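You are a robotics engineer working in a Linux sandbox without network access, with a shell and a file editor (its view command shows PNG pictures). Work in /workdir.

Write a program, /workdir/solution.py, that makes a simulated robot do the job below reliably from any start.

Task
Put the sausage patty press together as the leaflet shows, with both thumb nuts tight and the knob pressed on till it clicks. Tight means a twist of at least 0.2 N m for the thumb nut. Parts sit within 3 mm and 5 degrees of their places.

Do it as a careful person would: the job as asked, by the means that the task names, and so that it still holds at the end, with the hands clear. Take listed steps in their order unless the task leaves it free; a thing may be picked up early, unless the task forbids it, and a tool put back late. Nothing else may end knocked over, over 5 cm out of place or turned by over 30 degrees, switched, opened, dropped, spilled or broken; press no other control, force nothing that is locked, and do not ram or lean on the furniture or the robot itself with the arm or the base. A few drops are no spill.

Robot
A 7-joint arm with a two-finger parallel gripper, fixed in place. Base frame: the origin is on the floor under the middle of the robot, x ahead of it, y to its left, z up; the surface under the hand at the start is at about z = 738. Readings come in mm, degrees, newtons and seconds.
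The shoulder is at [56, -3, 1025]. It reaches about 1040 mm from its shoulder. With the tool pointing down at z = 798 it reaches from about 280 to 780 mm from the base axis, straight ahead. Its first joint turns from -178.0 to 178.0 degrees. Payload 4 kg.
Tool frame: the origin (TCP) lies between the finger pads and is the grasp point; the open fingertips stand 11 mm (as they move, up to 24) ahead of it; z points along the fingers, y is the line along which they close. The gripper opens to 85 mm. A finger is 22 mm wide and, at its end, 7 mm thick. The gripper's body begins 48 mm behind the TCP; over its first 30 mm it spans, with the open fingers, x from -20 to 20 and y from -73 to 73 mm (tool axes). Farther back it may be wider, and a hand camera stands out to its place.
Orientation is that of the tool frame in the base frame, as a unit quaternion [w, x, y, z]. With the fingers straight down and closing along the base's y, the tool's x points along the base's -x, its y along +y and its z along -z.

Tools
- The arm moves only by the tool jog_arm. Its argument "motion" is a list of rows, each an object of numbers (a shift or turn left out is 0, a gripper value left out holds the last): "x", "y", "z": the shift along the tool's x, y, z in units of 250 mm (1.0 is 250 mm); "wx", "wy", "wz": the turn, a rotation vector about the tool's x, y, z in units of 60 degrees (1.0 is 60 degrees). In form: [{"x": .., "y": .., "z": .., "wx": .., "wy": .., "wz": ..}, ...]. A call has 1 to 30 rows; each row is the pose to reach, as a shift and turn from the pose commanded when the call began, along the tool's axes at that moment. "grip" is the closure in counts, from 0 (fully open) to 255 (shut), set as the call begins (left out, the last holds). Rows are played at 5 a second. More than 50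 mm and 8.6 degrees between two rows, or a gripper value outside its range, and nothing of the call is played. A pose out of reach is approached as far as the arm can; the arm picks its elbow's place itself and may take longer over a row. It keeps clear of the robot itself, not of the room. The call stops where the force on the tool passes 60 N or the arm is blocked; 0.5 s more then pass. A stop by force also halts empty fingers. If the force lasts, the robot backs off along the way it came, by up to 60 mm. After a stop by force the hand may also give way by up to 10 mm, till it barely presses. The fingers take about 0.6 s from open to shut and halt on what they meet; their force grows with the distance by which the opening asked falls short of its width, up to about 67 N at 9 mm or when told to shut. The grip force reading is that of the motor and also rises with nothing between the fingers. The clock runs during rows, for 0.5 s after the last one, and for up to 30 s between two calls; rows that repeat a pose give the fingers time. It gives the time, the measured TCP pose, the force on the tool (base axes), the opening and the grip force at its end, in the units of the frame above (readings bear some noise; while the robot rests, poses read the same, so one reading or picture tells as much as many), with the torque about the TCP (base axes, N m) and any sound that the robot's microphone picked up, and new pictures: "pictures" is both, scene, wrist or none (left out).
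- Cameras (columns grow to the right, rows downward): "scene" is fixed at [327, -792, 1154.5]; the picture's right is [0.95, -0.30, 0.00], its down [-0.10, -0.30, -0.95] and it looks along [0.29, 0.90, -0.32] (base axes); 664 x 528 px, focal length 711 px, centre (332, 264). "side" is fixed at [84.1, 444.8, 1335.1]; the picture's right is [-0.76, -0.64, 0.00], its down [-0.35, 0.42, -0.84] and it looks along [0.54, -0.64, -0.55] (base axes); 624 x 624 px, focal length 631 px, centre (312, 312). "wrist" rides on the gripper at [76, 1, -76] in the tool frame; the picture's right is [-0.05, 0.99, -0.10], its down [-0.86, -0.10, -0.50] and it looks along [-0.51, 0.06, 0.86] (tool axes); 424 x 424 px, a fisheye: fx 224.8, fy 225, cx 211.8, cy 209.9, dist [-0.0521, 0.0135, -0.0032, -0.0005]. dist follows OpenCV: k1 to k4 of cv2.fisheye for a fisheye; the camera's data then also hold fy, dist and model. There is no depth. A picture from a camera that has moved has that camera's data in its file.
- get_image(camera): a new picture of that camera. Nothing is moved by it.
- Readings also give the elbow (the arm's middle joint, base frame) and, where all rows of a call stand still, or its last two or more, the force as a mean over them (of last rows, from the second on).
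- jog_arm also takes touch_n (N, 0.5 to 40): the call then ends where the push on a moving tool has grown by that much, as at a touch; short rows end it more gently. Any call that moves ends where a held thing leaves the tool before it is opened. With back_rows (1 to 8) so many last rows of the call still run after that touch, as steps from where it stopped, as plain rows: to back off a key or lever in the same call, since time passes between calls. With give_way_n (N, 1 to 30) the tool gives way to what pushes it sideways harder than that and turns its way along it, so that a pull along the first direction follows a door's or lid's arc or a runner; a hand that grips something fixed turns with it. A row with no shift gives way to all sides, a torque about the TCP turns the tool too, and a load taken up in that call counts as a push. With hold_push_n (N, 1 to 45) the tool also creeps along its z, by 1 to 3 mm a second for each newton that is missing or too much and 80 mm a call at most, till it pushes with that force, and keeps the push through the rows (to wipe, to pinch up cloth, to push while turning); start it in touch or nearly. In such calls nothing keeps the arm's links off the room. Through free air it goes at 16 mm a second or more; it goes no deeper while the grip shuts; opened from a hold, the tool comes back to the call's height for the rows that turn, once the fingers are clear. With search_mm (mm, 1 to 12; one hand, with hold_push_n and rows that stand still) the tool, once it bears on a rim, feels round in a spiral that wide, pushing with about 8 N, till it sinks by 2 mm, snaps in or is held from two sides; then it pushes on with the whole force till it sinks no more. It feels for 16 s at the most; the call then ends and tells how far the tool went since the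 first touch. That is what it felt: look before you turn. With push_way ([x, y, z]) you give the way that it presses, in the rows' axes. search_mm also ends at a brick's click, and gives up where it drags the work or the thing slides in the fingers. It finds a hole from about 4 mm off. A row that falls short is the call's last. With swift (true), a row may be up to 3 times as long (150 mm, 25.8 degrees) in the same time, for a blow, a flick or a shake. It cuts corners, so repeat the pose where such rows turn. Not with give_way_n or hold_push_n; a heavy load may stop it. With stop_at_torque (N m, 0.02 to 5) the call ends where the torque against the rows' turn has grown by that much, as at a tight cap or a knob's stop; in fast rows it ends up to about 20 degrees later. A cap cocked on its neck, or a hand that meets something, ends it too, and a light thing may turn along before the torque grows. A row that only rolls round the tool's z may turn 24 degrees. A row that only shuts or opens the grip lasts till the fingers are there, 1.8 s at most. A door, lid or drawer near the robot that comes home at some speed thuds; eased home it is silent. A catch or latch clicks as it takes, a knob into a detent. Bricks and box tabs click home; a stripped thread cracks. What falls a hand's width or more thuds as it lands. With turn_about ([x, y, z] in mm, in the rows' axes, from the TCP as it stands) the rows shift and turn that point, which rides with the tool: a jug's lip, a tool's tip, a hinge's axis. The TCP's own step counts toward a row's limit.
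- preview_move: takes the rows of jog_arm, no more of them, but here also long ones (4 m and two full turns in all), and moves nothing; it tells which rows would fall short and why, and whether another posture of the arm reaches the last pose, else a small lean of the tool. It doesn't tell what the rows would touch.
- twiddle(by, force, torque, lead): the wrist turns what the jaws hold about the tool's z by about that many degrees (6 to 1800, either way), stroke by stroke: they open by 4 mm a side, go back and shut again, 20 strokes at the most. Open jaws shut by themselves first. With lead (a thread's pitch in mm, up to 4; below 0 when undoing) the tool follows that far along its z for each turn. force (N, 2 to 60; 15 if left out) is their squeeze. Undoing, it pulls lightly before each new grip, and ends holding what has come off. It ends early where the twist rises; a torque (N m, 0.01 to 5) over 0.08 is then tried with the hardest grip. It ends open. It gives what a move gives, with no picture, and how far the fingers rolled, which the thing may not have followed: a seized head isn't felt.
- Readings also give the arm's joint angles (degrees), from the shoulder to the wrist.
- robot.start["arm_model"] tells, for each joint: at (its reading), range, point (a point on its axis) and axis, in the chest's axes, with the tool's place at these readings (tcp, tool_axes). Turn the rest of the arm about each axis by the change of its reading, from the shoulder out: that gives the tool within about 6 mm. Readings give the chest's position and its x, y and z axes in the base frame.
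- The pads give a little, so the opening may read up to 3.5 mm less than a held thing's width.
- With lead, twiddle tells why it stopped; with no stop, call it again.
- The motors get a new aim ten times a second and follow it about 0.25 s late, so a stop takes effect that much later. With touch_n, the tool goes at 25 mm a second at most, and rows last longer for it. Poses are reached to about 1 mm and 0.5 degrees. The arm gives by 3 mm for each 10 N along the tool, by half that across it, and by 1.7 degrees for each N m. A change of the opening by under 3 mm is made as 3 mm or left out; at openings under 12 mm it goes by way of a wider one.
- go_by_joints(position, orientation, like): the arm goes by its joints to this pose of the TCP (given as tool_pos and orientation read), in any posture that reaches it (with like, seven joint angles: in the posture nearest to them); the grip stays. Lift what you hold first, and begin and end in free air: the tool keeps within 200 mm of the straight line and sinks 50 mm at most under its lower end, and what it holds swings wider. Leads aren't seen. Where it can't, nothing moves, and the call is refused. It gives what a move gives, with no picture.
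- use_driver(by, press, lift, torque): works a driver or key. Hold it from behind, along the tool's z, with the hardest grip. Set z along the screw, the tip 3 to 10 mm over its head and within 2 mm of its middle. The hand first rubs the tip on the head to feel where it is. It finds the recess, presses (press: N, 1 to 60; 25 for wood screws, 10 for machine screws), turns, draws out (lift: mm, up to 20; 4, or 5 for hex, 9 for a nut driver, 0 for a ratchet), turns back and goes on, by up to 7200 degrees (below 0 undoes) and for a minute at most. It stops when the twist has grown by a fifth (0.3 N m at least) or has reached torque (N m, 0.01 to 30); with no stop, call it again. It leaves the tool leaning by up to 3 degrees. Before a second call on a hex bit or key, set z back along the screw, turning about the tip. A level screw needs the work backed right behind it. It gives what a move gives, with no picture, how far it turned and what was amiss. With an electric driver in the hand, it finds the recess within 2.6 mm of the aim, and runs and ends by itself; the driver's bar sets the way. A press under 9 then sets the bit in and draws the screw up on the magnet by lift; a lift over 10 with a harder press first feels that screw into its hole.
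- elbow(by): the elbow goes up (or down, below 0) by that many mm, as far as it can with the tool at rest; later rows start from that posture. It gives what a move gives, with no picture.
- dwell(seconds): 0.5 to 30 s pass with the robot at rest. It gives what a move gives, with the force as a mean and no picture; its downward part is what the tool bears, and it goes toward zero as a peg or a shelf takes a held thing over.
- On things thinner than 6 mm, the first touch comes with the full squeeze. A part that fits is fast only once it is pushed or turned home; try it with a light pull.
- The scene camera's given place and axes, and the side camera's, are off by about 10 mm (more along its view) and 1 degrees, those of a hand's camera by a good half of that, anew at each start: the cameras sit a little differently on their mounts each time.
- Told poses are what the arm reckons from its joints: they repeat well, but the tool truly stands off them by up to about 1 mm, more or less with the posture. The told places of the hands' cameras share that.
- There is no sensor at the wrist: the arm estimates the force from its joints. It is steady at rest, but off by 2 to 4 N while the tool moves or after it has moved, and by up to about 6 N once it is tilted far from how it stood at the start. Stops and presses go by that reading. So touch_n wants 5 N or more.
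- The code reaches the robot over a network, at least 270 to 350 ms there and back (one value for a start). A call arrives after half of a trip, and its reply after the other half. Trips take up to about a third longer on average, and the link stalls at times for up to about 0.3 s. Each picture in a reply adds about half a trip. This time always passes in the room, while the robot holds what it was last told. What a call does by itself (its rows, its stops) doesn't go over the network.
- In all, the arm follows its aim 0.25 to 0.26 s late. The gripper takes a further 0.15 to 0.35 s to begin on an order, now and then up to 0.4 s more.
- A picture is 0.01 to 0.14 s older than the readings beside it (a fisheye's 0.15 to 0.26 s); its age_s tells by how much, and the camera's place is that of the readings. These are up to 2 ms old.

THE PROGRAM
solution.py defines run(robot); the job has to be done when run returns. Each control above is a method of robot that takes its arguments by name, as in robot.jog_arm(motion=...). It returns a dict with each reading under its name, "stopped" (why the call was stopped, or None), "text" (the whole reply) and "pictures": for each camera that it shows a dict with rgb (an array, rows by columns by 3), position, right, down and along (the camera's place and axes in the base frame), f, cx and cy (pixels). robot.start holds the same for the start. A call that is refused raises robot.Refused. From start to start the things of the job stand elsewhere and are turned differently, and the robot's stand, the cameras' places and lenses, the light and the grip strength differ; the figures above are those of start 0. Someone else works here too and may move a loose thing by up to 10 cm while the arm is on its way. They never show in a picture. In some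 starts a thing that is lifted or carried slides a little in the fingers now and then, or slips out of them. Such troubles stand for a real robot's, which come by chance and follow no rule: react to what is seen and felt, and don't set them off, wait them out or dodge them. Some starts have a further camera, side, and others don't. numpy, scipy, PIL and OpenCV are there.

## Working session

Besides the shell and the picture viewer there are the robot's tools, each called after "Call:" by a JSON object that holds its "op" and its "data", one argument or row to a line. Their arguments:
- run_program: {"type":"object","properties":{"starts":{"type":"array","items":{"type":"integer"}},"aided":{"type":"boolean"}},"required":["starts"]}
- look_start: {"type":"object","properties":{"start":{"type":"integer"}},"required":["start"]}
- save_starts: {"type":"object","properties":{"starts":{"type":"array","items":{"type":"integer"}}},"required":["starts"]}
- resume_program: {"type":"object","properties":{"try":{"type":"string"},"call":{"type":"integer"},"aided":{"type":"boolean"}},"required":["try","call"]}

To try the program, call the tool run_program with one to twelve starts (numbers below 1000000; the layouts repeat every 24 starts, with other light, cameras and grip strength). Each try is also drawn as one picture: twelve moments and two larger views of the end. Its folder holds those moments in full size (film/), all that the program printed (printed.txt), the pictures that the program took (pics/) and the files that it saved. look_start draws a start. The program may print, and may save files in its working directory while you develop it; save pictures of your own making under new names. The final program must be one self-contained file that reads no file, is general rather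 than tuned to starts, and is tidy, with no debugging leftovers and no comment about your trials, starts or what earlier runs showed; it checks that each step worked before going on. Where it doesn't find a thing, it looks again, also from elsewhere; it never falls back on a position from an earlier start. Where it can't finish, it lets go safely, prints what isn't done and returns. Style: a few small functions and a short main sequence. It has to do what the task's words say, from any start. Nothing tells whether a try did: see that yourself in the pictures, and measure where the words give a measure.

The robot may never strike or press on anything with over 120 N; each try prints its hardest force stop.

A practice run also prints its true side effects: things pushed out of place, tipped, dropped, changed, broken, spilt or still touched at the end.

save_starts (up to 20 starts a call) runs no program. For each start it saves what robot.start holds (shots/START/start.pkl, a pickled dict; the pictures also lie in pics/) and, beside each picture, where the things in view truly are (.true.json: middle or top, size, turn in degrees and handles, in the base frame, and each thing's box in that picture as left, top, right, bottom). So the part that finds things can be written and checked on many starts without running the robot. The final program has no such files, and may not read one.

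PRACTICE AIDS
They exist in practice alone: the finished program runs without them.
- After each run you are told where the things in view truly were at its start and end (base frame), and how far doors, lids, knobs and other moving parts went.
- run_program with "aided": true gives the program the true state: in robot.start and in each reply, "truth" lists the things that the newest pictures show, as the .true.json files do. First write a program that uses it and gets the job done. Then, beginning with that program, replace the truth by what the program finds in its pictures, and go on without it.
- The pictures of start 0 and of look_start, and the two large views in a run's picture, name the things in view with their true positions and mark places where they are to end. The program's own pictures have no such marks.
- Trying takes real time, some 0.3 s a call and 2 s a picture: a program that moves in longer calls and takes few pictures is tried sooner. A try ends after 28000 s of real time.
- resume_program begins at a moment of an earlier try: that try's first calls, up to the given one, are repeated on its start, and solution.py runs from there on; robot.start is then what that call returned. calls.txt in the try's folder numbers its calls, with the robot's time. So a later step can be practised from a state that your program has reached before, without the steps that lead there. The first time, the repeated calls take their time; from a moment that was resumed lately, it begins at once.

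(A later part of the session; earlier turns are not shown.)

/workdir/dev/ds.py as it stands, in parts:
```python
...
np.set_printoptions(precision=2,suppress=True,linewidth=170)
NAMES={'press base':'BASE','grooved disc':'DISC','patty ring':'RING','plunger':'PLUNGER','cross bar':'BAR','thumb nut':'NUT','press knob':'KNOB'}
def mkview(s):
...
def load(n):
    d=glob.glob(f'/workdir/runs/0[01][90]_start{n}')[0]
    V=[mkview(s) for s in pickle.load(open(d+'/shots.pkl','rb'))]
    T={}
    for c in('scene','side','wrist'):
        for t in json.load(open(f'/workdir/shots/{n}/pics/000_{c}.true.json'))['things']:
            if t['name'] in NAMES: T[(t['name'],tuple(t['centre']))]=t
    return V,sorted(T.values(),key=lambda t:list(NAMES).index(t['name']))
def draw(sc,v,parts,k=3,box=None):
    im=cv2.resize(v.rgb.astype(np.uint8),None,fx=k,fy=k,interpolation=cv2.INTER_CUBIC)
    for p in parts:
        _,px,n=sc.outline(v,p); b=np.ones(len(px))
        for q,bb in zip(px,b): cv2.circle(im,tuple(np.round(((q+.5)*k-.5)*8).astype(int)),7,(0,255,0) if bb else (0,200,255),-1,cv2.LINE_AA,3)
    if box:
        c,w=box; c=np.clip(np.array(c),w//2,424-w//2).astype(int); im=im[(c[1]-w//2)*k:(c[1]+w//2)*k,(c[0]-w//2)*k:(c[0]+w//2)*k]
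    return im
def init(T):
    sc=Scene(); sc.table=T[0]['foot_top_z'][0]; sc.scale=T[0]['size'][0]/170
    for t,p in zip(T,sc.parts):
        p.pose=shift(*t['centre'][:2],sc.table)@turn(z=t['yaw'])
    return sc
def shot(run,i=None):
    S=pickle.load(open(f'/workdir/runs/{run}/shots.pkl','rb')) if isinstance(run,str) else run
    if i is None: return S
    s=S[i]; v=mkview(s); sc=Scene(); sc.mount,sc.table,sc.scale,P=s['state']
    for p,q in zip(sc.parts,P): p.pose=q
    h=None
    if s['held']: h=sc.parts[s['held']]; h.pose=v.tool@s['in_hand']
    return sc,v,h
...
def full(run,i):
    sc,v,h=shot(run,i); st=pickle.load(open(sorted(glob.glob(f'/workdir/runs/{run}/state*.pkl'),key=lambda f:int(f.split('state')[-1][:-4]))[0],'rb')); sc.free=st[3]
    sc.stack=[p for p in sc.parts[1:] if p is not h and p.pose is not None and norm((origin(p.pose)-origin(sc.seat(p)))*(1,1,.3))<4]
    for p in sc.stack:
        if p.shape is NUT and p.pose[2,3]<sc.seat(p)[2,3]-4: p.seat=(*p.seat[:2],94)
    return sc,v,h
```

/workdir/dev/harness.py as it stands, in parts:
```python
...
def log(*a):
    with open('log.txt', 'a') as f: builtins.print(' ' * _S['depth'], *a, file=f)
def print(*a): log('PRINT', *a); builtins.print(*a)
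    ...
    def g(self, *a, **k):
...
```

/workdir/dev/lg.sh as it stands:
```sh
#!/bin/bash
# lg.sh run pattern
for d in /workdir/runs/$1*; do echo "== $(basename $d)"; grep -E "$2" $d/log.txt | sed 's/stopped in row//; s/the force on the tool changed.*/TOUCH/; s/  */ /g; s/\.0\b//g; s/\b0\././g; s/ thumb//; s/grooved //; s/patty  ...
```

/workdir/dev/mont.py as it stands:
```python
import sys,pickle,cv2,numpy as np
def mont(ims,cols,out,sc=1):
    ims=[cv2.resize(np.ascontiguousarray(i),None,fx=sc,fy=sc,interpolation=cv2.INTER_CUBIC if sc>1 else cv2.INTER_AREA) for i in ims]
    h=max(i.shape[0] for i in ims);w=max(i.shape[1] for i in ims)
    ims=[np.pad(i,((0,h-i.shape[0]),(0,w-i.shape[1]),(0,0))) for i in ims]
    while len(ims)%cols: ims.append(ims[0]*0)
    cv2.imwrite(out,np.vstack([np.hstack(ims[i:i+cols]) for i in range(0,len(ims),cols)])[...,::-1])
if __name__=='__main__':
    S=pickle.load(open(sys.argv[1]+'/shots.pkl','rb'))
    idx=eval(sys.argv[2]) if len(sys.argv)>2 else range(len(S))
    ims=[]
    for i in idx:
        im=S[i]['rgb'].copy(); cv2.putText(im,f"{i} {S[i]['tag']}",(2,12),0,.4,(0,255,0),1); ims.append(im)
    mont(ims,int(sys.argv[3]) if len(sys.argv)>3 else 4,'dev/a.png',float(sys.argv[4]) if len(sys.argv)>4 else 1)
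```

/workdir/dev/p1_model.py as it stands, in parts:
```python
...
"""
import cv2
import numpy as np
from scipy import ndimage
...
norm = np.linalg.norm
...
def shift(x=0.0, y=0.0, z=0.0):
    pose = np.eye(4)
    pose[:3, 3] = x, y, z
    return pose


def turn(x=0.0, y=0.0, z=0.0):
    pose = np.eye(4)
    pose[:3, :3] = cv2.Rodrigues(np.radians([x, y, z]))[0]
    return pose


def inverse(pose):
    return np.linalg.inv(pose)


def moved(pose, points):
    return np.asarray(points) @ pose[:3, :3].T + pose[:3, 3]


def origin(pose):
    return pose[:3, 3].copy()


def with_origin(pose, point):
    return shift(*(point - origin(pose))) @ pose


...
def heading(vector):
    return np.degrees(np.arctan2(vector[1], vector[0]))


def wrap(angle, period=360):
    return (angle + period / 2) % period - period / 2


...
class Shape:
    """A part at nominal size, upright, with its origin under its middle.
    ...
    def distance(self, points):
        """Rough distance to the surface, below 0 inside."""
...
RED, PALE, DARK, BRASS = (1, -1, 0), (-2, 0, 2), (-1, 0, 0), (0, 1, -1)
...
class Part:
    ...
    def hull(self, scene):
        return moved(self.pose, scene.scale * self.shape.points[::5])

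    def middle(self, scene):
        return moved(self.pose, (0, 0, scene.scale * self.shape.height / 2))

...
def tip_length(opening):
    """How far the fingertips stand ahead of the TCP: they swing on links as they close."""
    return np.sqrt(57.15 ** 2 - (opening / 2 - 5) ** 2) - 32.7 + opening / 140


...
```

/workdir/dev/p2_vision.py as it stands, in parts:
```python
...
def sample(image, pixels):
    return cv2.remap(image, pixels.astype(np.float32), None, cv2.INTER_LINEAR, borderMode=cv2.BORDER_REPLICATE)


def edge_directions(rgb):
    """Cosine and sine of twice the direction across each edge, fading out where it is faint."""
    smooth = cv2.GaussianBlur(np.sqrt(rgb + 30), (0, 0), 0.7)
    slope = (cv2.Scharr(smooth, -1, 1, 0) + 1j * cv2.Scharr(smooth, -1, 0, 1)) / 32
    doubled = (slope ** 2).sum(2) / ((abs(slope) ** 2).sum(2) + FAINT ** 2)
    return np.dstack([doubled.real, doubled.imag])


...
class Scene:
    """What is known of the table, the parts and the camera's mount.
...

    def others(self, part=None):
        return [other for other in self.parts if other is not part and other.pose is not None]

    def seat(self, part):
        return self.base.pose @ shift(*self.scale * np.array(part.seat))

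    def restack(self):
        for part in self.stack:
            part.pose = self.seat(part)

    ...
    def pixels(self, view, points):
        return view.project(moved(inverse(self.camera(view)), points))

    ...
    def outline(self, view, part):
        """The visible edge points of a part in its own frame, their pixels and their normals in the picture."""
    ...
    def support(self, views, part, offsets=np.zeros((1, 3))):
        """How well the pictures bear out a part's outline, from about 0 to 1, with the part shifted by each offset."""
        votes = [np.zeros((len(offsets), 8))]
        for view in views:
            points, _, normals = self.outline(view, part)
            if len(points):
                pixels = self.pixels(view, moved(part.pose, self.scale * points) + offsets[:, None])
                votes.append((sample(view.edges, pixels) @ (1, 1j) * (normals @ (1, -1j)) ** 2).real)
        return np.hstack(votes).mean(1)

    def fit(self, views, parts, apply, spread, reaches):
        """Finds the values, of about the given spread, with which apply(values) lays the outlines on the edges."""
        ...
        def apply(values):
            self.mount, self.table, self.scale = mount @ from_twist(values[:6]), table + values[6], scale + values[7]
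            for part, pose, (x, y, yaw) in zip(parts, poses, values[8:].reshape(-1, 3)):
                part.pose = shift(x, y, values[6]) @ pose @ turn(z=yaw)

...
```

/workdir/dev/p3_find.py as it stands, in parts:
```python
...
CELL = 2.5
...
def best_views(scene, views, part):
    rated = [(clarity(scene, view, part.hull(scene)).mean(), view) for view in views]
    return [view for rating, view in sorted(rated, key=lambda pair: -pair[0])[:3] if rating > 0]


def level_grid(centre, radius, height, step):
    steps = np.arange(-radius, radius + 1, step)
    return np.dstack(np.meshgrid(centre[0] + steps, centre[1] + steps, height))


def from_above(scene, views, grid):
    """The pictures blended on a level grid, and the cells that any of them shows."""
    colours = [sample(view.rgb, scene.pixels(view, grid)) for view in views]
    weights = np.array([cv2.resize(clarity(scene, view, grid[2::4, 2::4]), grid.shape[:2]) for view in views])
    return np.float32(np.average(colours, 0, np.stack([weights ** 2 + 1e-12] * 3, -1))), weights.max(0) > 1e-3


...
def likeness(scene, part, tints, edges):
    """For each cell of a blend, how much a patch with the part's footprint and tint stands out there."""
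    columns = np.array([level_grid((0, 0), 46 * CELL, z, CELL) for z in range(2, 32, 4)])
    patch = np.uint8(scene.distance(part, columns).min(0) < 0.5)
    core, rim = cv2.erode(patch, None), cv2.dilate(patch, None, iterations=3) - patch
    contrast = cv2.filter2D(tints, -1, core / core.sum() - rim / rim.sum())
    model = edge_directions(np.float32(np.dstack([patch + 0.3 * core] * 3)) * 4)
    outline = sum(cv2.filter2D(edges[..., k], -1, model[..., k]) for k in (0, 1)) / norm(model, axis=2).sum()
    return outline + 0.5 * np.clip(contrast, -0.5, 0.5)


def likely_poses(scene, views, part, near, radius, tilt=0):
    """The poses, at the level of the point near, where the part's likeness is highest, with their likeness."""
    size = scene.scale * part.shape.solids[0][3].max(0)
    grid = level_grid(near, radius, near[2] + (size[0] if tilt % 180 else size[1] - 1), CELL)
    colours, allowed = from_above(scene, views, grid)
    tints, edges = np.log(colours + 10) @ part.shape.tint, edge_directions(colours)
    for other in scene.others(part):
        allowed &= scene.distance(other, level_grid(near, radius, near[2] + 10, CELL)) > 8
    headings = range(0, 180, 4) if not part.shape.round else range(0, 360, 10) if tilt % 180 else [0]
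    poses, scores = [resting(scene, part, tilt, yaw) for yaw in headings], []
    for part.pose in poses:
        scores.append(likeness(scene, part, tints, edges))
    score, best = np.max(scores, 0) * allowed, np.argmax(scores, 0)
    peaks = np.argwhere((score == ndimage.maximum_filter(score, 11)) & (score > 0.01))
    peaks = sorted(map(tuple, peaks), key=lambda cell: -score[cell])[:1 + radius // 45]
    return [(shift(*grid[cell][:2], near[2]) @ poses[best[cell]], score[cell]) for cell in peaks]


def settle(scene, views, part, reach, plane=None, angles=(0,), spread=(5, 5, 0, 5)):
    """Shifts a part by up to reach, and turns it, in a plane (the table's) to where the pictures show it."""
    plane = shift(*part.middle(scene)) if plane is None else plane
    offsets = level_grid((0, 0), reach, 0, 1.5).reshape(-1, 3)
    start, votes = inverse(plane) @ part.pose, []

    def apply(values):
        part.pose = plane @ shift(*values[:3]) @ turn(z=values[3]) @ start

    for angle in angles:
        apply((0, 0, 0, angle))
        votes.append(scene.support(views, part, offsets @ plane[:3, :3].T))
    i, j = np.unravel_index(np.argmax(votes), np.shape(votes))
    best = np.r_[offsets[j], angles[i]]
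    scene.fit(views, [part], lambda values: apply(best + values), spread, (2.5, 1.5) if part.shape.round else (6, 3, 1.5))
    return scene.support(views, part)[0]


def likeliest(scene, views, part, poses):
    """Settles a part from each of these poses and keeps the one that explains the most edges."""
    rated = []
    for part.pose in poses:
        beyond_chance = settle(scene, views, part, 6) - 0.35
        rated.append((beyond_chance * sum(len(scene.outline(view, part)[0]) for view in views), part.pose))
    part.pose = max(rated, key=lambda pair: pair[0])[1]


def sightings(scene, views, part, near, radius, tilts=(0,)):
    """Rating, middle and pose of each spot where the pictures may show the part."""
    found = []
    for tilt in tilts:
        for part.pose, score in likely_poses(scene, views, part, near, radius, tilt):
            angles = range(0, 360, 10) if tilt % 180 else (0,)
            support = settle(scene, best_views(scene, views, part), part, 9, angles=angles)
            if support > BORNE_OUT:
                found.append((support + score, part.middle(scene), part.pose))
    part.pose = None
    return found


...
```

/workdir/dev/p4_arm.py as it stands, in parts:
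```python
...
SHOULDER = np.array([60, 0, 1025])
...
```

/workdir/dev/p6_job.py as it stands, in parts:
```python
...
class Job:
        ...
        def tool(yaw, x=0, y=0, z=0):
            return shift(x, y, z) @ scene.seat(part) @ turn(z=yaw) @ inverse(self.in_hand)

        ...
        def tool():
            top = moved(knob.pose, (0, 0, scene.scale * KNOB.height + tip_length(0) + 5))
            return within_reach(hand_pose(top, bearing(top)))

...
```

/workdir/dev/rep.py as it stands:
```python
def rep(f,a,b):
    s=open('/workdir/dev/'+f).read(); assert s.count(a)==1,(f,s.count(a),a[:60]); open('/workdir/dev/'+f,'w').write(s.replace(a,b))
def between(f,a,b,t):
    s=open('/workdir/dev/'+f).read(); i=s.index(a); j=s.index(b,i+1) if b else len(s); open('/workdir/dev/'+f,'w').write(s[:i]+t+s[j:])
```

```bash
cd /workdir/dev; cat > t14.py <<'E'
from ds import *
G=[g for g in pickle.load(open('grips.pkl','rb')) if g[2]==1]; D=[]
for run,i,k,t,b,pitch in G: D.append(shot(run,i))
for prof in ([(26,0),(26,12)],[(26,0),(26,11),(24,13)],[(26,0),(26,10),(24,12)],[(26,0),(26,10.5),(24.5,12)],[(26,0),(26,9.5),(23.5,12)],[(26,0),(26,9),(24,12)],[(26,0),(26,9),(24.5,12)],[(26,0),(26,8),(24,12)],[(26,0),(26,10),(24.5,12.5)]):
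    sh=Shape([(0,0,0,prof)],[(0,5.5,0,-1)],PALE); o=[]
    for sc,v,h in D:
        p=sc.parts[1]; P=p.pose; p.shape=sh; o.append(settle(sc,[v],p,3)); p.pose=P
    print(prof,np.round(np.mean(o),3),np.round(o,2))
ims=[]
for j in (0,9,10,11,12,4):
    sc,v,h=D[j]; ims.append(draw(sc,v,[],3,(sc.pixels(v,sc.parts[1].middle(sc)),130)))
mont(ims,3,'a.png')
E
python3 t14.py
```

```text
[(26, 0), (26, 12)] 0.755 [0.8  0.73 0.77 0.77 0.53 0.72 0.79 0.82 0.73 0.79 0.81 0.82 0.77 0.74 0.74]
[(26, 0), (26, 11), (24, 13)] 0.733 [0.77 0.69 0.74 0.75 0.42 0.69 0.76 0.83 0.69 0.81 0.84 0.79 0.78 0.6  0.84]
[(26, 0), (26, 10), (24, 12)] 0.708 [0.74 0.68 0.71 0.7  0.4  0.7  0.71 0.72 0.68 0.72 0.8  0.71 0.79 0.72 0.83]
[(26, 0), (26, 10.5), (24.5, 12)] 0.713 [0.75 0.66 0.72 0.73 0.4  0.69 0.73 0.8  0.69 0.74 0.83 0.73 0.79 0.6  0.84]
[(26, 0), (26, 9.5), (23.5, 12)] 0.692 [0.72 0.68 0.71 0.67 0.4  0.69 0.72 0.64 0.68 0.71 0.72 0.65 0.79 0.77 0.81]
[(26, 0), (26, 9), (24, 12)] 0.699 [0.72 0.68 0.71 0.66 0.4  0.7  0.72 0.69 0.69 0.7  0.78 0.7  0.79 0.75 0.79]
[(26, 0), (26, 9), (24.5, 12)] 0.709 [0.75 0.69 0.77 0.74 0.41 0.66 0.79 0.78 0.71 0.73 0.82 0.7  0.71 0.59 0.78]
[(26, 0), (26, 8), (24, 12)] 0.657 [0.73 0.52 0.77 0.71 0.36 0.5  0.78 0.71 0.66 0.74 0.78 0.65 0.65 0.55 0.73]
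[(26, 0), (26, 10), (24.5, 12.5)] 0.729 [0.77 0.68 0.75 0.76 0.42 0.7  0.77 0.82 0.68 0.78 0.83 0.76 0.79 0.59 0.83]
```

View /workdir/dev/a.png

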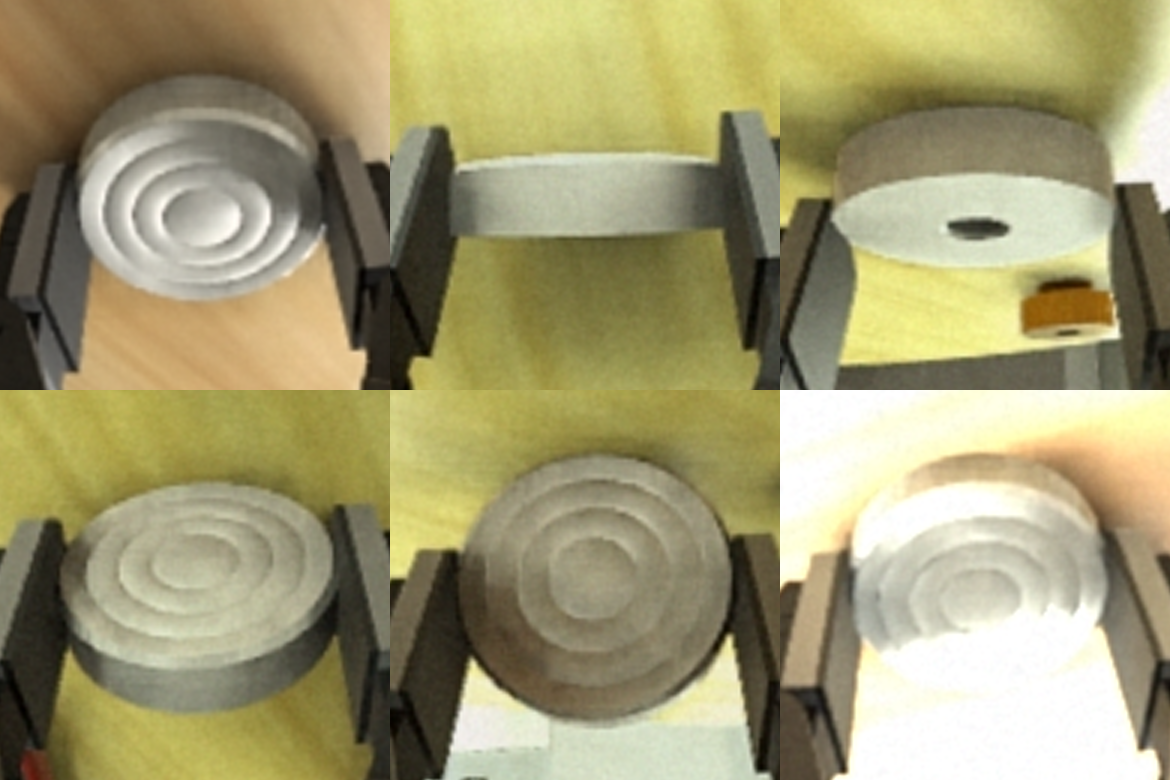

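```bash
cd /workdir/dev; cat > t15.py <<'E'
from ds import *
import os,sys
N={1:'grooved disc',2:'patty ring',3:'plunger',4:'cross bar',5:'thumb nut',6:'thumb nut',7:'press knob'}
for run in sorted(os.listdir('../runs')):
    if run[:3] not in sys.argv[1:]: continue
    S=shot(run); ref=None; out=[]; n=0
    for i,s in enumerate(S):
        T=shift(*s['p']); T[:3,:3]=s['R']
        if s['tag']=='pick' and not s['held']: ref=(s,T); last=None
        if s['held'] and s['gap']>5:
            def loc(s,T):
                L=[t for t in s['truth'] or [] if t['name']==N[s['held']]]
                return L and min(((moved(inverse(T),t['centre']),t['tilt']) for t in L),key=lambda a:norm(a[0]))
            a,b=last or loc(*ref),loc(s,T); n+=last is None
            if a and b:
                if norm(a[0]-b[0])>1.8 or abs(a[1]-b[1])>2: out.append(f"v{i} {N[s['held']]} {(T[:3,:3]@(b[0]-a[0])).round(1)} tool {(b[0]-a[0]).round(1)} tilt {a[1]}>{b[1]};")
            last=b or a
    print(run,n,*out)
E
python3 t15.py 012 013 017
```

```text
Traceback (most recent call last):
  File "/workdir/dev/t15.py", line 14, in <module>
    a,b=last or loc(*ref),loc(s,T); n+=last is None
                ~~~^^^^^^
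  File "/workdir/dev/t15.py", line 12, in loc
    L=[t for t in s['truth'] or [] if t['name']==N[s['held']]]
                                                 ~^^^^^^^^^^^
KeyError: None
```

```bash
cd /workdir/dev; sed -i "s/def loc(s,T):/def loc(s,T,k=s['held']):/; s/t\['name'\]==N\[s\['held'\]\]/t['name']==N[k]/" t15.py; python3 t15.py 012 013 017
```

```text
012_start0 3
012_start2 3
012_start4 3
013_start0 8
013_start1 7
013_start2 7 v33 thumb nut [-1.  -1.6 -0.3] tool [-1.5  1.1  0.3] tilt 0>0; v38 press knob [-0.2 -1.9 -0.2] tool [-0.9  1.7  0.2] tilt 1>1;
013_start4 7 v72 press knob [ -1.7   2.  -15.2] tool [-0.2 -2.6 15.2] tilt 180>170;
017_start0 1
017_start10 0
017_start14 0
017_start4 4
017_start5 7
017_start6 1 v11 grooved disc [-0.8 -0.2 -4.8] tool [-1.4 -0.2  4.6] tilt 0>1; v12 grooved disc [ 0.6  0.5 -0.2] tool [ 0.6 -0.3  0.5] tilt 1>11;
```

```bash
cd /workdir/dev
cat > t16.py <<'E'
from ds import *
R=[]
for n in range(24):
    V,T=load(n); sc=init(T); cal=pickle.load(open('cal.pkl','rb'))
    if n==0: print(type(cal),type(cal[0]),len(cal[0]))
    break
print([getattr(x,'shape',x) if not isinstance(x,list) else len(x) for x in cal[0]])
E
python3 t16.py; cat t7.py | head -30
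```

```text
<class 'dict'> <class 'tuple'> 4
[(4, 4), (), (), 8]
from ds import *
C=pickle.load(open('cal.pkl','rb'))
for n in eval(sys.argv[1]):
    V,T=load(n); tr=init(T); sc=Scene(); b=Part('base',BASE); sc.parts=[b]; t=time.time(); R=[]
    for pose,s in likely_poses(sc,V[:5],b,np.array([600,50]),600,3):
        sc=Scene(); b=Part('base',BASE); sc.parts=[b]; b.pose=pose; vs=best_views(sc,V[:5],b)
        sc.calibrate(vs,[b],(10,8,5,3,2))
        R.append((sc.support(vs,b)[0],s,norm((b.pose-tr.parts[0].pose)[:2,3]),sc))
    sc=max(R,key=lambda r:r[0]+r[1])[3]; b=sc.parts[0]; e0=sc.table-tr.table; s0=sc.scale-tr.scale
    sc.calibrate(V[:9],[b],(14,10,6,3,2,1.5))
    print(n,' '.join('%.2f %.2f %4.0f |'%r[:3] for r in R),'z0 %.0f s0 %.3f'%(e0,s0),'final',(b.pose-tr.parts[0].pose)[:3,3],'%.3f sup %.2f'%(sc.scale-tr.scale,sc.support(V[5:9],b)[0]),twist(inverse(C[n][0])@sc.mount),'%.0fs'%(time.time()-t))
```

```bash
cd /workdir/dev; cat >> ds.py <<'E'
def calib(n):
    V,T=load(n); sc=Scene(); sc.mount,sc.table,sc.scale,P=pickle.load(open('/workdir/dev/cal.pkl','rb'))[n]
    for p,q in zip(sc.parts,P): p.pose=q
    sc.free=ConvexHull(np.vstack([SHOULDER]+[p.hull(sc) for p in sc.parts])[:,:2]).equations
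    return sc,V
E
cat > t16.py <<'E'
from ds import *
def contrast(sc,V,part,c):
    P=part.pose; size=sc.scale*part.shape.solids[0][3].max(0)
    grid=level_grid(c,115,sc.table+size[1]-1,CELL); col,_=from_above(sc,V,grid); tints=np.log(col+10)@part.shape.tint
    part.pose=with_origin(P,np.zeros(3))
    columns=np.array([level_grid((0,0),46*CELL,z,CELL) for z in range(2,32,4)]); patch=np.uint8(sc.distance(part,columns).min(0)<0.5); part.pose=P
    core,rim=cv2.erode(patch,None),cv2.dilate(patch,None,iterations=3)-patch
    return (tints*(core/core.sum()-rim/rim.sum())).sum()
R=[];F={}
for n in range(24):
    sc,V=calib(n); R.append([contrast(sc,V[:9],p,origin(p.pose)) for p in sc.parts])
    for t in {tuple(t['centre']):t for v in V[:5] for t in v.truth if t['name'] in('sausage patty','biscuit bottom')}.values():
        F.setdefault(t['name'],[]).append(contrast(sc,V[:9],sc.parts[1],t['centre']))
print(np.sort(R,0)[[0,1,2,12,23]])
for k in F: print(k,np.percentile(F[k],[0,50,90,100]))
E
python3 t16.py
```

```text
[[0.53 0.27 0.46 0.4  0.33 0.31 0.2  0.6 ]
 [0.64 0.52 0.6  0.46 0.45 0.34 0.25 0.63]
 [0.64 0.53 0.63 0.53 0.49 0.35 0.25 0.68]
 [0.69 0.78 0.77 0.76 0.67 0.55 0.55 0.86]
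 [0.96 1.15 1.04 0.95 1.05 0.98 1.13 1.1 ]]
sausage patty [-1.22 -0.71 -0.47 -0.32]
biscuit bottom [-0.04  0.05  0.12  0.39]
```

```bash
cd /workdir/dev; cat > e1.py <<'E'
from rep import *
# --- the base carries its stack
between('p2_vision.py','    def others','    def seat','''    def group(self, part):
        """The part and what it carries."""
        return [part] + self.stack * (part is self.base)

    def others(self, *parts):
        return [other for other in self.parts if other not in parts and other.pose is not None]

''')
between('p2_vision.py','''        for view in views:
            points, _, normals''','''        return np.hstack(votes)''','''        for view, member in product(views, self.group(part)):
            points, _, normals = self.outline(view, member)
            if len(points):
                pixels = self.pixels(view, moved(member.pose, self.scale * points) + offsets[:, None])
                votes.append((sample(view.edges, pixels) @ (1, 1j) * (normals @ (1, -1j)) ** 2).real)
''')
rep('p1_model.py','import cv2\n','from itertools import product\n\nimport cv2\n')
rep('p3_find.py','''turn(z=values[3]) @ start
''','''turn(z=values[3]) @ start
        if part is scene.base:
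            scene.restack()
''')
rep('p3_find.py','''    scene.fit(views, [part], lambda values: apply(best + values), spread, (2.5, 1.5) if part.shape.round else (6, 3, 1.5))
''','''    reaches = (2.5, 1.5) if part.shape.round else (6, 3, 1.5)
    scene.fit(views, scene.group(part), lambda values: apply(best + values), spread, reaches)
''')
rep('p3_find.py','return outline + 0.5 * np.clip(contrast, -0.5, 0.5)','return (contrast > 0.12) * (outline + 0.5 * np.minimum(contrast, 0.5))')
between('p3_find.py','    grid = level_grid(near, radius, near[2] + (size','    headings =','''    grid = level_grid(near, radius + 90, near[2] + (size[0] if tilt % 180 else size[1] - 1), CELL)
    colours, allowed = from_above(scene, views, grid)
    tints, edges = np.log(colours + 10) @ part.shape.tint, edge_directions(colours)
    allowed &= abs(grid - near).max(2) < radius
    for other in scene.others(*scene.group(part)):
        allowed &= scene.distance(other, level_grid(near, radius + 90, near[2] + 14, CELL)) > 8
''')
E
python3 e1.py; cat > t17.py <<'E'
from ds import *
N={1:'grooved disc',2:'patty ring',3:'plunger',4:'cross bar',5:'thumb nut',6:'thumb nut',7:'press knob'}
for run in sys.argv[1:]:
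    S=shot(run); out=[]; o2=[]
    for i,s in enumerate(S):
        if s['tag']=='insert' and s['held'] and s['gap']>5:
            sc,v,h=full(run,i)
            b=sc.support([v],h)[0]; P=h.pose; pads=v.tool@shift(z=tip_length(v.opening)-8)@turn(x=90)
            a=settle(sc,[v],h,9,pads,(0,),(3,3,0.3,0)); d=origin(h.pose-P); h.pose=P
            if a-b>0.07: o2.append(f"v{i} p{s['held']} {b:.2f}>{a:.2f} {d.round(1)};")
            sup=settle(sc,[v],sc.base,6); t=[t for t in v.truth if t['name']=='press base']
            if t: e=(origin(sc.base.pose)-t[0]['centre'])[:2]; out.append(f"{s['held']}:{sup:.2f}/{norm(e):.1f}/{wrap(heading(sc.base.pose[:,0])-t[0]['yaw'],180):.1f}".replace('0.','.'))
    print(run,*out); print('   ',*o2)
E
python3 t17.py 017_start5 013_start0 013_start1 013_start2 013_start4 017_start6 017_start0
```

```text
017_start5 1:.70/2.9/1.2 1:.73/2.7/1.4 2:.80/2.3/1.1 2:.72/2.8/1.4 3:.73/2.0/.9 3:.75/1.8/.7 4:.81/1.1/-.0 4:.79/1.2/-.1 4:.76/1.2/.2 5:.78/.9/.2 5:.76/1.5/.9 5:.75/1.3/.8 5:.76/1.4/.9 5:.75/1.4/.8 5:.76/1.3/.8 6:.70/.8/-.0 6:.78/1.0/-.1 6:.78/.9/-.2 6:.79/1.0/-.2 6:.79/1.0/-.1 6:.79/.9/-.2 7:.73/.7/.3 7:.75/.7/.1 7:.75/.7/.1 7:.75/.6/.1
    v34 p4 0.65>0.76 [ 0.3  0.6 -0.7];
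013_start0 1:.73/1.3/-.1 1:.79/1.7/.0 2:.79/1.3/-.0 2:.77/1.3/-.1 3:.75/1.4/-.0 3:.74/1.3/.0 4:.85/1.1/.0 4:.88/.7/.1 5:.70/1.3/.3 5:.71/1.3/-.0 5:.70/1.4/.1 5:.71/1.2/-.0 5:.71/1.2/-.0 5:.70/1.5/.0 5:.70/1.2/-.0 5:.70/1.3/.2 5:.69/1.3/.0 5:.71/1.1/.0 5:.69/1.0/.0 5:.69/1.5/.0 5:.70/1.1/-.1 5:.70/1.2/-.0 6:.63/1.2/.1 6:.72/1.1/-.2 7:.72/1.4/-.6 7:.71/.9/-.3
    v36 p5 0.45>0.56 [-3.2 -0.  -3.7]; v37 p5 0.41>0.53 [-3.4  0.1 -3.8]; v38 p5 0.43>0.52 [-3.5 -0.1 -4.1]; v39 p5 0.41>0.55 [-3.5 -0.  -4. ]; v40 p5 0.46>0.54 [-3.   0.1 -3.9]; v41 p5 0.41>0.51 [-3.6  0.1 -3.9]; v47 p5 0.45>0.54 [-3.7 -0.7 -4.6]; v48 p5 0.46>0.57 [-4.  -0.6 -5. ]; v50 p5 0.48>0.56 [-3.5 -0.5 -4.6]; v51 p5 0.42>0.57 [-4.1 -0.6 -5.1]; v52 p5 0.38>0.52 [-4.2 -0.7 -5. ];
013_start1 1:.78/1.3/-.5 1:.70/.7/-.5 2:.80/1.0/-.6 2:.77/.5/-.5 3:.75/1.2/-.8 3:.74/1.2/-.6 4:.87/1.6/-.6 4:.87/1.3/-.6 5:.73/1.0/-.5 5:.68/1.1/-.4 6:.72/.4/-.2 6:.74/.4/-.0 6:.73/.4/-.1 7:.61/.7/-.7 7:.72/.9/-.8
    v44 p6 0.58>0.81 [-1.6 -0.3 -0.5];
013_start2 1:.68/1.1/.6 1:.70/.7/.5 1:.70/1.1/.4 2:.79/1.3/.3 2:.73/.6/.1 3:.83/1.5/.6 3:.81/1.2/.4 4:.86/1.4/.5 4:.86/1.3/.4 5:.82/1.3/.6 5:.81/1.2/.5 6:.63/1.1/.6 6:.66/1.4/.6 7:.74/1.3/.7 7:.76/1.4/.5
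    v11 p1 0.63>0.76 [ 1.  -0.2 -0.4];
013_start4 1:.74/.6/.2 1:.77/.4/.2 2:.80/.5/.3 2:.77/.4/.3 3:.71/.3/.2 3:.74/.1/.3 4:.84/.8/-.1 4:.89/.4/.2 4:.89/.5/.2 4:.87/.6/.1 4:.89/.7/.3 4:.88/.2/.4 5:.74/.2/.5 5:.69/.3/.4 6:.68/.5/-.0 6:.72/.4/.2 7:.59/.3/.2
    v72 p7 0.03>0.44 [  3.4   2.4 -10. ];
017_start6 1:.72/1.8/1.4 1:.70/1.2/.3
    v11 p1 0.44>0.74 [-0.4 -0.2 -5.2]; v12 p1 0.80>0.88 [-0.   0.   1.6];
017_start0 1:.79/.8/.1
   
```

```bash
cd /workdir/dev; ./lg.sh 017_start5 'table|settle|TOUCH|PRINT' 130 | head -22; python3 -c "
from ds import *
ims=[]
for i in (11,12):
    sc,v,h=full('017_start5',i); settle(sc,[v],sc.base,6); ims.append(draw(sc,v,[sc.base],3,(sc.pixels(v,moved(sc.base.pose,(0,0,30))),220)))
mont(ims,2,'a.png')"
```

```text
== 017_start5
 table 737.5026844479329 scale .9769943800375737 [ .9 2.3 -5.8 -.3 .3 .7] [array([528.7, 303.4]), array([543.7, 122.1]), array([53
 settle disc v9 .87->.86 d(tool) [-.4 -. . ] rot 0 err [-.4 .7 -.6] tilt 0/0 
 settle disc v10 .84->.85 d(tool) [.1 .5 . ] rot 0 err [ .1 .6 -.6] tilt 0/0 
 settle disc v10 .72->.73 d(tool) [. .5 . ] rot 0 err [ .1 .6 -.6] tilt 180/0 
 settle disc v11 .76->.63 d(tool) [-3.7 .1 5.6] rot 17.7 err [-.8 -1.5 -6.3] tilt 17.5/0 | was err [ .8 -.5 -.4] tilt .3/0
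 settle base v11 .73->.70 d(tool) [-1.5 1.7 -. ] rot 1.3 err [ .3 -2.9 .3] tilt 0/0 yaw 1.2 
 settle disc v12 .74->.75 d(tool) [-.4 .1 -.3] rot .3 err [ .8 . -.3] tilt .3/0 | was err [ 1.1 .3 -.5] tilt .2/0
 settle base v12 .71->.73 d(tool) [ .1 -.2 -. ] rot .2 err [ .3 -2.6 .3] tilt 0/0 yaw 1.4 
 settle disc v13 .83->.88 d(tool) [ 1.1 -1.4 -. ] rot .1 err [ .4 .1 -. ] tilt 0/0 
 settle ring v14 -.04->.02 d(tool) [-3.7 -1.4 . ] rot 0 err [-54.7 5.3 .1] tilt 0/0 
 settle ring v19 .84->.84 d(tool) [-. . -.] rot .2 err [ .2 -.6 .1] tilt 0/0 
 settle ring v20 .79->.80 d(tool) [ . .2 -. ] rot .1 err [ .3 -.8 .1] tilt 0/0 
 settle ring v21 .78->.81 d(tool) [-.4 .3 -. ] rot 0 err [-.1 -.1 .1] tilt 0/0 
 settle ring v22 .88->.88 d(tool) [.1 .1 .1] rot .1 err [ .5 -.3 -.2] tilt .1/0 | was err [ .4 -.3 -.1] tilt .1/0
 settle base v22 .76->.74 d(tool) [-.1 .2 -. ] rot 0 err [ .3 -2.8 .3] tilt 0/0 yaw 1.4 
 settle ring v23 .77->.82 d(tool) [-. .4 .2] rot .1 err [ .4 -.3 -.7] tilt .1/0 | was err [ .2 . -.5] tilt .1/0
 settle base v23 .70->.72 d(tool) [-.1 -.2 -. ] rot 0 err [ .1 -2.7 .3] tilt 0/0 yaw 1.3 
 settle ring v24 .74->.80 d(tool) [ .5 -.6 . ] rot 0 err [ .2 .1 -.3] tilt 0/0 
 settle plunger v25 .73->.70 d(tool) [ .6 -.1 -. ] rot .1 err [ .4 -.3 .3] tilt 0/0 
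 settle plunger v26 .70->.72 d(tool) [-.2 .3 . ] rot 0 err [ .4 -.6 .3] tilt 0/0 
 settle plunger v27 .77->.74 d(tool) [ .1 -.1 .2] rot 0 err [-.1 -.4 .1] tilt .4/0 | was err [-.1 -.5 .4] tilt .4/0
```

View /workdir/dev/a.png

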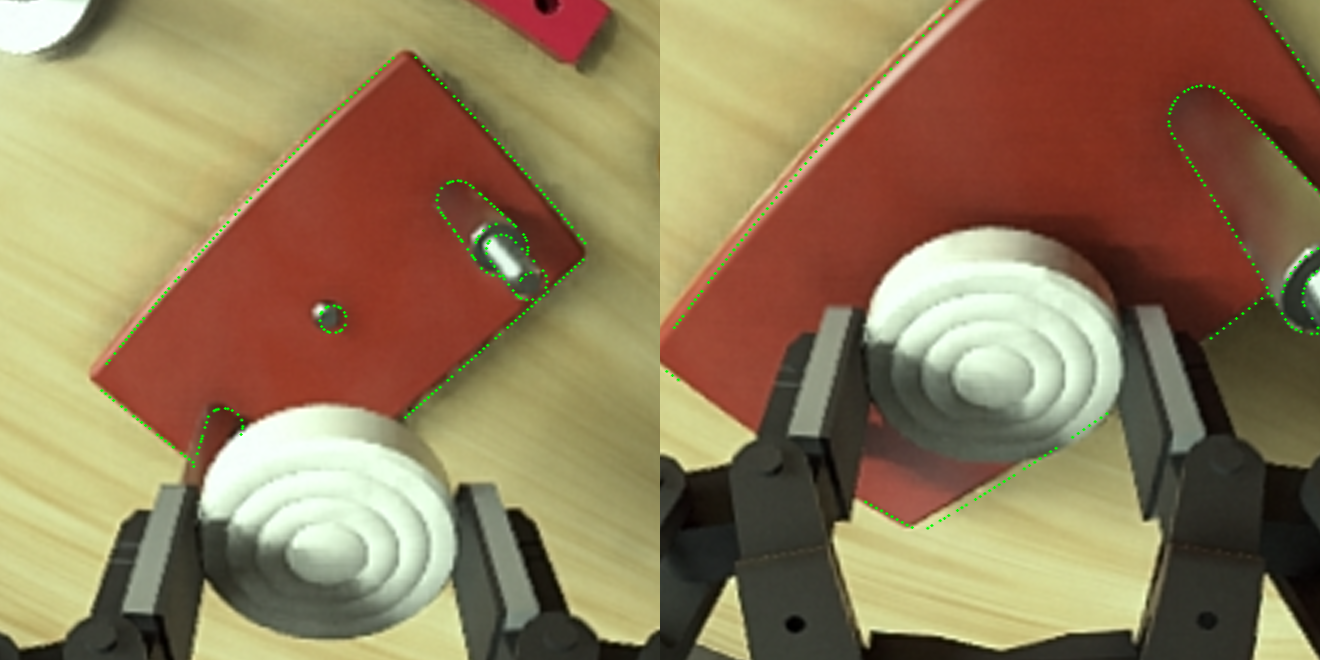

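```bash
cd /workdir/dev; cat > e1.py <<'E'
from rep import *
between('p3_find.py','def settle','def likeliest','''def settle(scene, views, part, reach, angles=None, plane=np.eye(4)):
    """Shifts a part by up to reach, and turns it, in a plane (the table's) to where the pictures show it."""
    angles = angles or ((0,) if part.shape.round else range(-4, 5))
    plane = with_origin(plane, part.middle(scene))
    offsets = level_grid((0, 0), reach, 0, 1.5).reshape(-1, 3)
    start, votes = inverse(plane) @ part.pose, []

    def apply(values):
        part.pose = plane @ shift(*values[:2]) @ turn(z=values[2]) @ start
        if part is scene.base:
            scene.restack()

    for angle in angles:
        apply((0, 0, angle))
        votes.append(scene.support(views, part, offsets @ plane[:3, :3].T))
    i, j = np.unravel_index(np.argmax(votes), np.shape(votes))
    best = np.r_[offsets[j, :2], angles[i]]
    scene.fit(views, scene.group(part), lambda values: apply(best + values), (3, 3, min(max(angles), 3)), (2.5, 1.5))
    return scene.support(views, part)[0]


''')
rep('p3_find.py','''range(0, 360, 10) if tilt % 180 else (0,)
            support = settle(scene, best_views(scene, views, part), part, 9, angles=angles)''','''range(0, 360, 10) if tilt % 180 else None
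            support = settle(scene, best_views(scene, views, part), part, 9, angles)''')
rep('t17.py','settle(sc,[v],h,9,pads,(0,),(3,3,0.3,0))','settle(sc,[v],h,9,(0,),pads)')
E
python3 e1.py; python3 t17.py 017_start5 013_start1 013_start2 017_start6 | cut -c1-420
```

```text
017_start5 1:.71/1.6/.2 1:.80/1.4/-.1 2:.80/1.2/.1 2:.75/1.2/-.1 3:.73/2.0/1.0 3:.75/1.6/.2 4:.80/1.7/.1 4:.79/1.2/-.1 4:.75/2.6/.3 5:.78/.8/.1 5:.76/1.5/.9 5:.75/1.3/.8 5:.75/1.2/.5 5:.75/1.5/.8 5:.76/1.3/.8 6:.70/.8/-.0 6:.78/1.0/-.1 6:.78/1.0/-.2 6:.79/1.0/-.2 6:.79/1.0/-.1 6:.79/.9/-.2 7:.73/.6/.2 7:.76/.7/.1 7:.75/.7/.2 7:.76/.6/.1
   
013_start1 1:.78/1.3/-.5 1:.70/.7/-.5 2:.80/1.0/-.6 2:.77/.6/-.5 3:.75/1.2/-.8 3:.74/1.2/-.6 4:.87/1.6/-.6 4:.87/1.3/-.6 5:.74/1.0/-.5 5:.68/1.1/-.4 6:.73/.4/-.2 6:.74/.4/-.0 6:.73/.4/-.0 7:.61/.7/-.7 7:.72/.8/-.8
    v44 p6 0.58>0.79 [-1.8 -0.6 -0.8];
013_start2 1:.68/1.1/.6 1:.71/.7/.5 1:.70/1.1/.4 2:.79/1.3/.3 2:.74/.9/.4 3:.83/1.5/.6 3:.80/1.2/.4 4:.86/1.4/.5 4:.86/1.3/.5 5:.82/1.3/.6 5:.81/1.3/.5 6:.63/1.1/.6 6:.66/1.4/.6 7:.74/1.3/.7 7:.76/1.4/.5
    v11 p1 0.63>0.77 [ 0.8  0.1 -0.8];
017_start6 1:.73/.8/.2 1:.70/1.2/.3
    v11 p1 0.44>0.74 [-0.4 -0.2 -5.2]; v12 p1 0.80>0.88 [0.  0.  1.6];
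```

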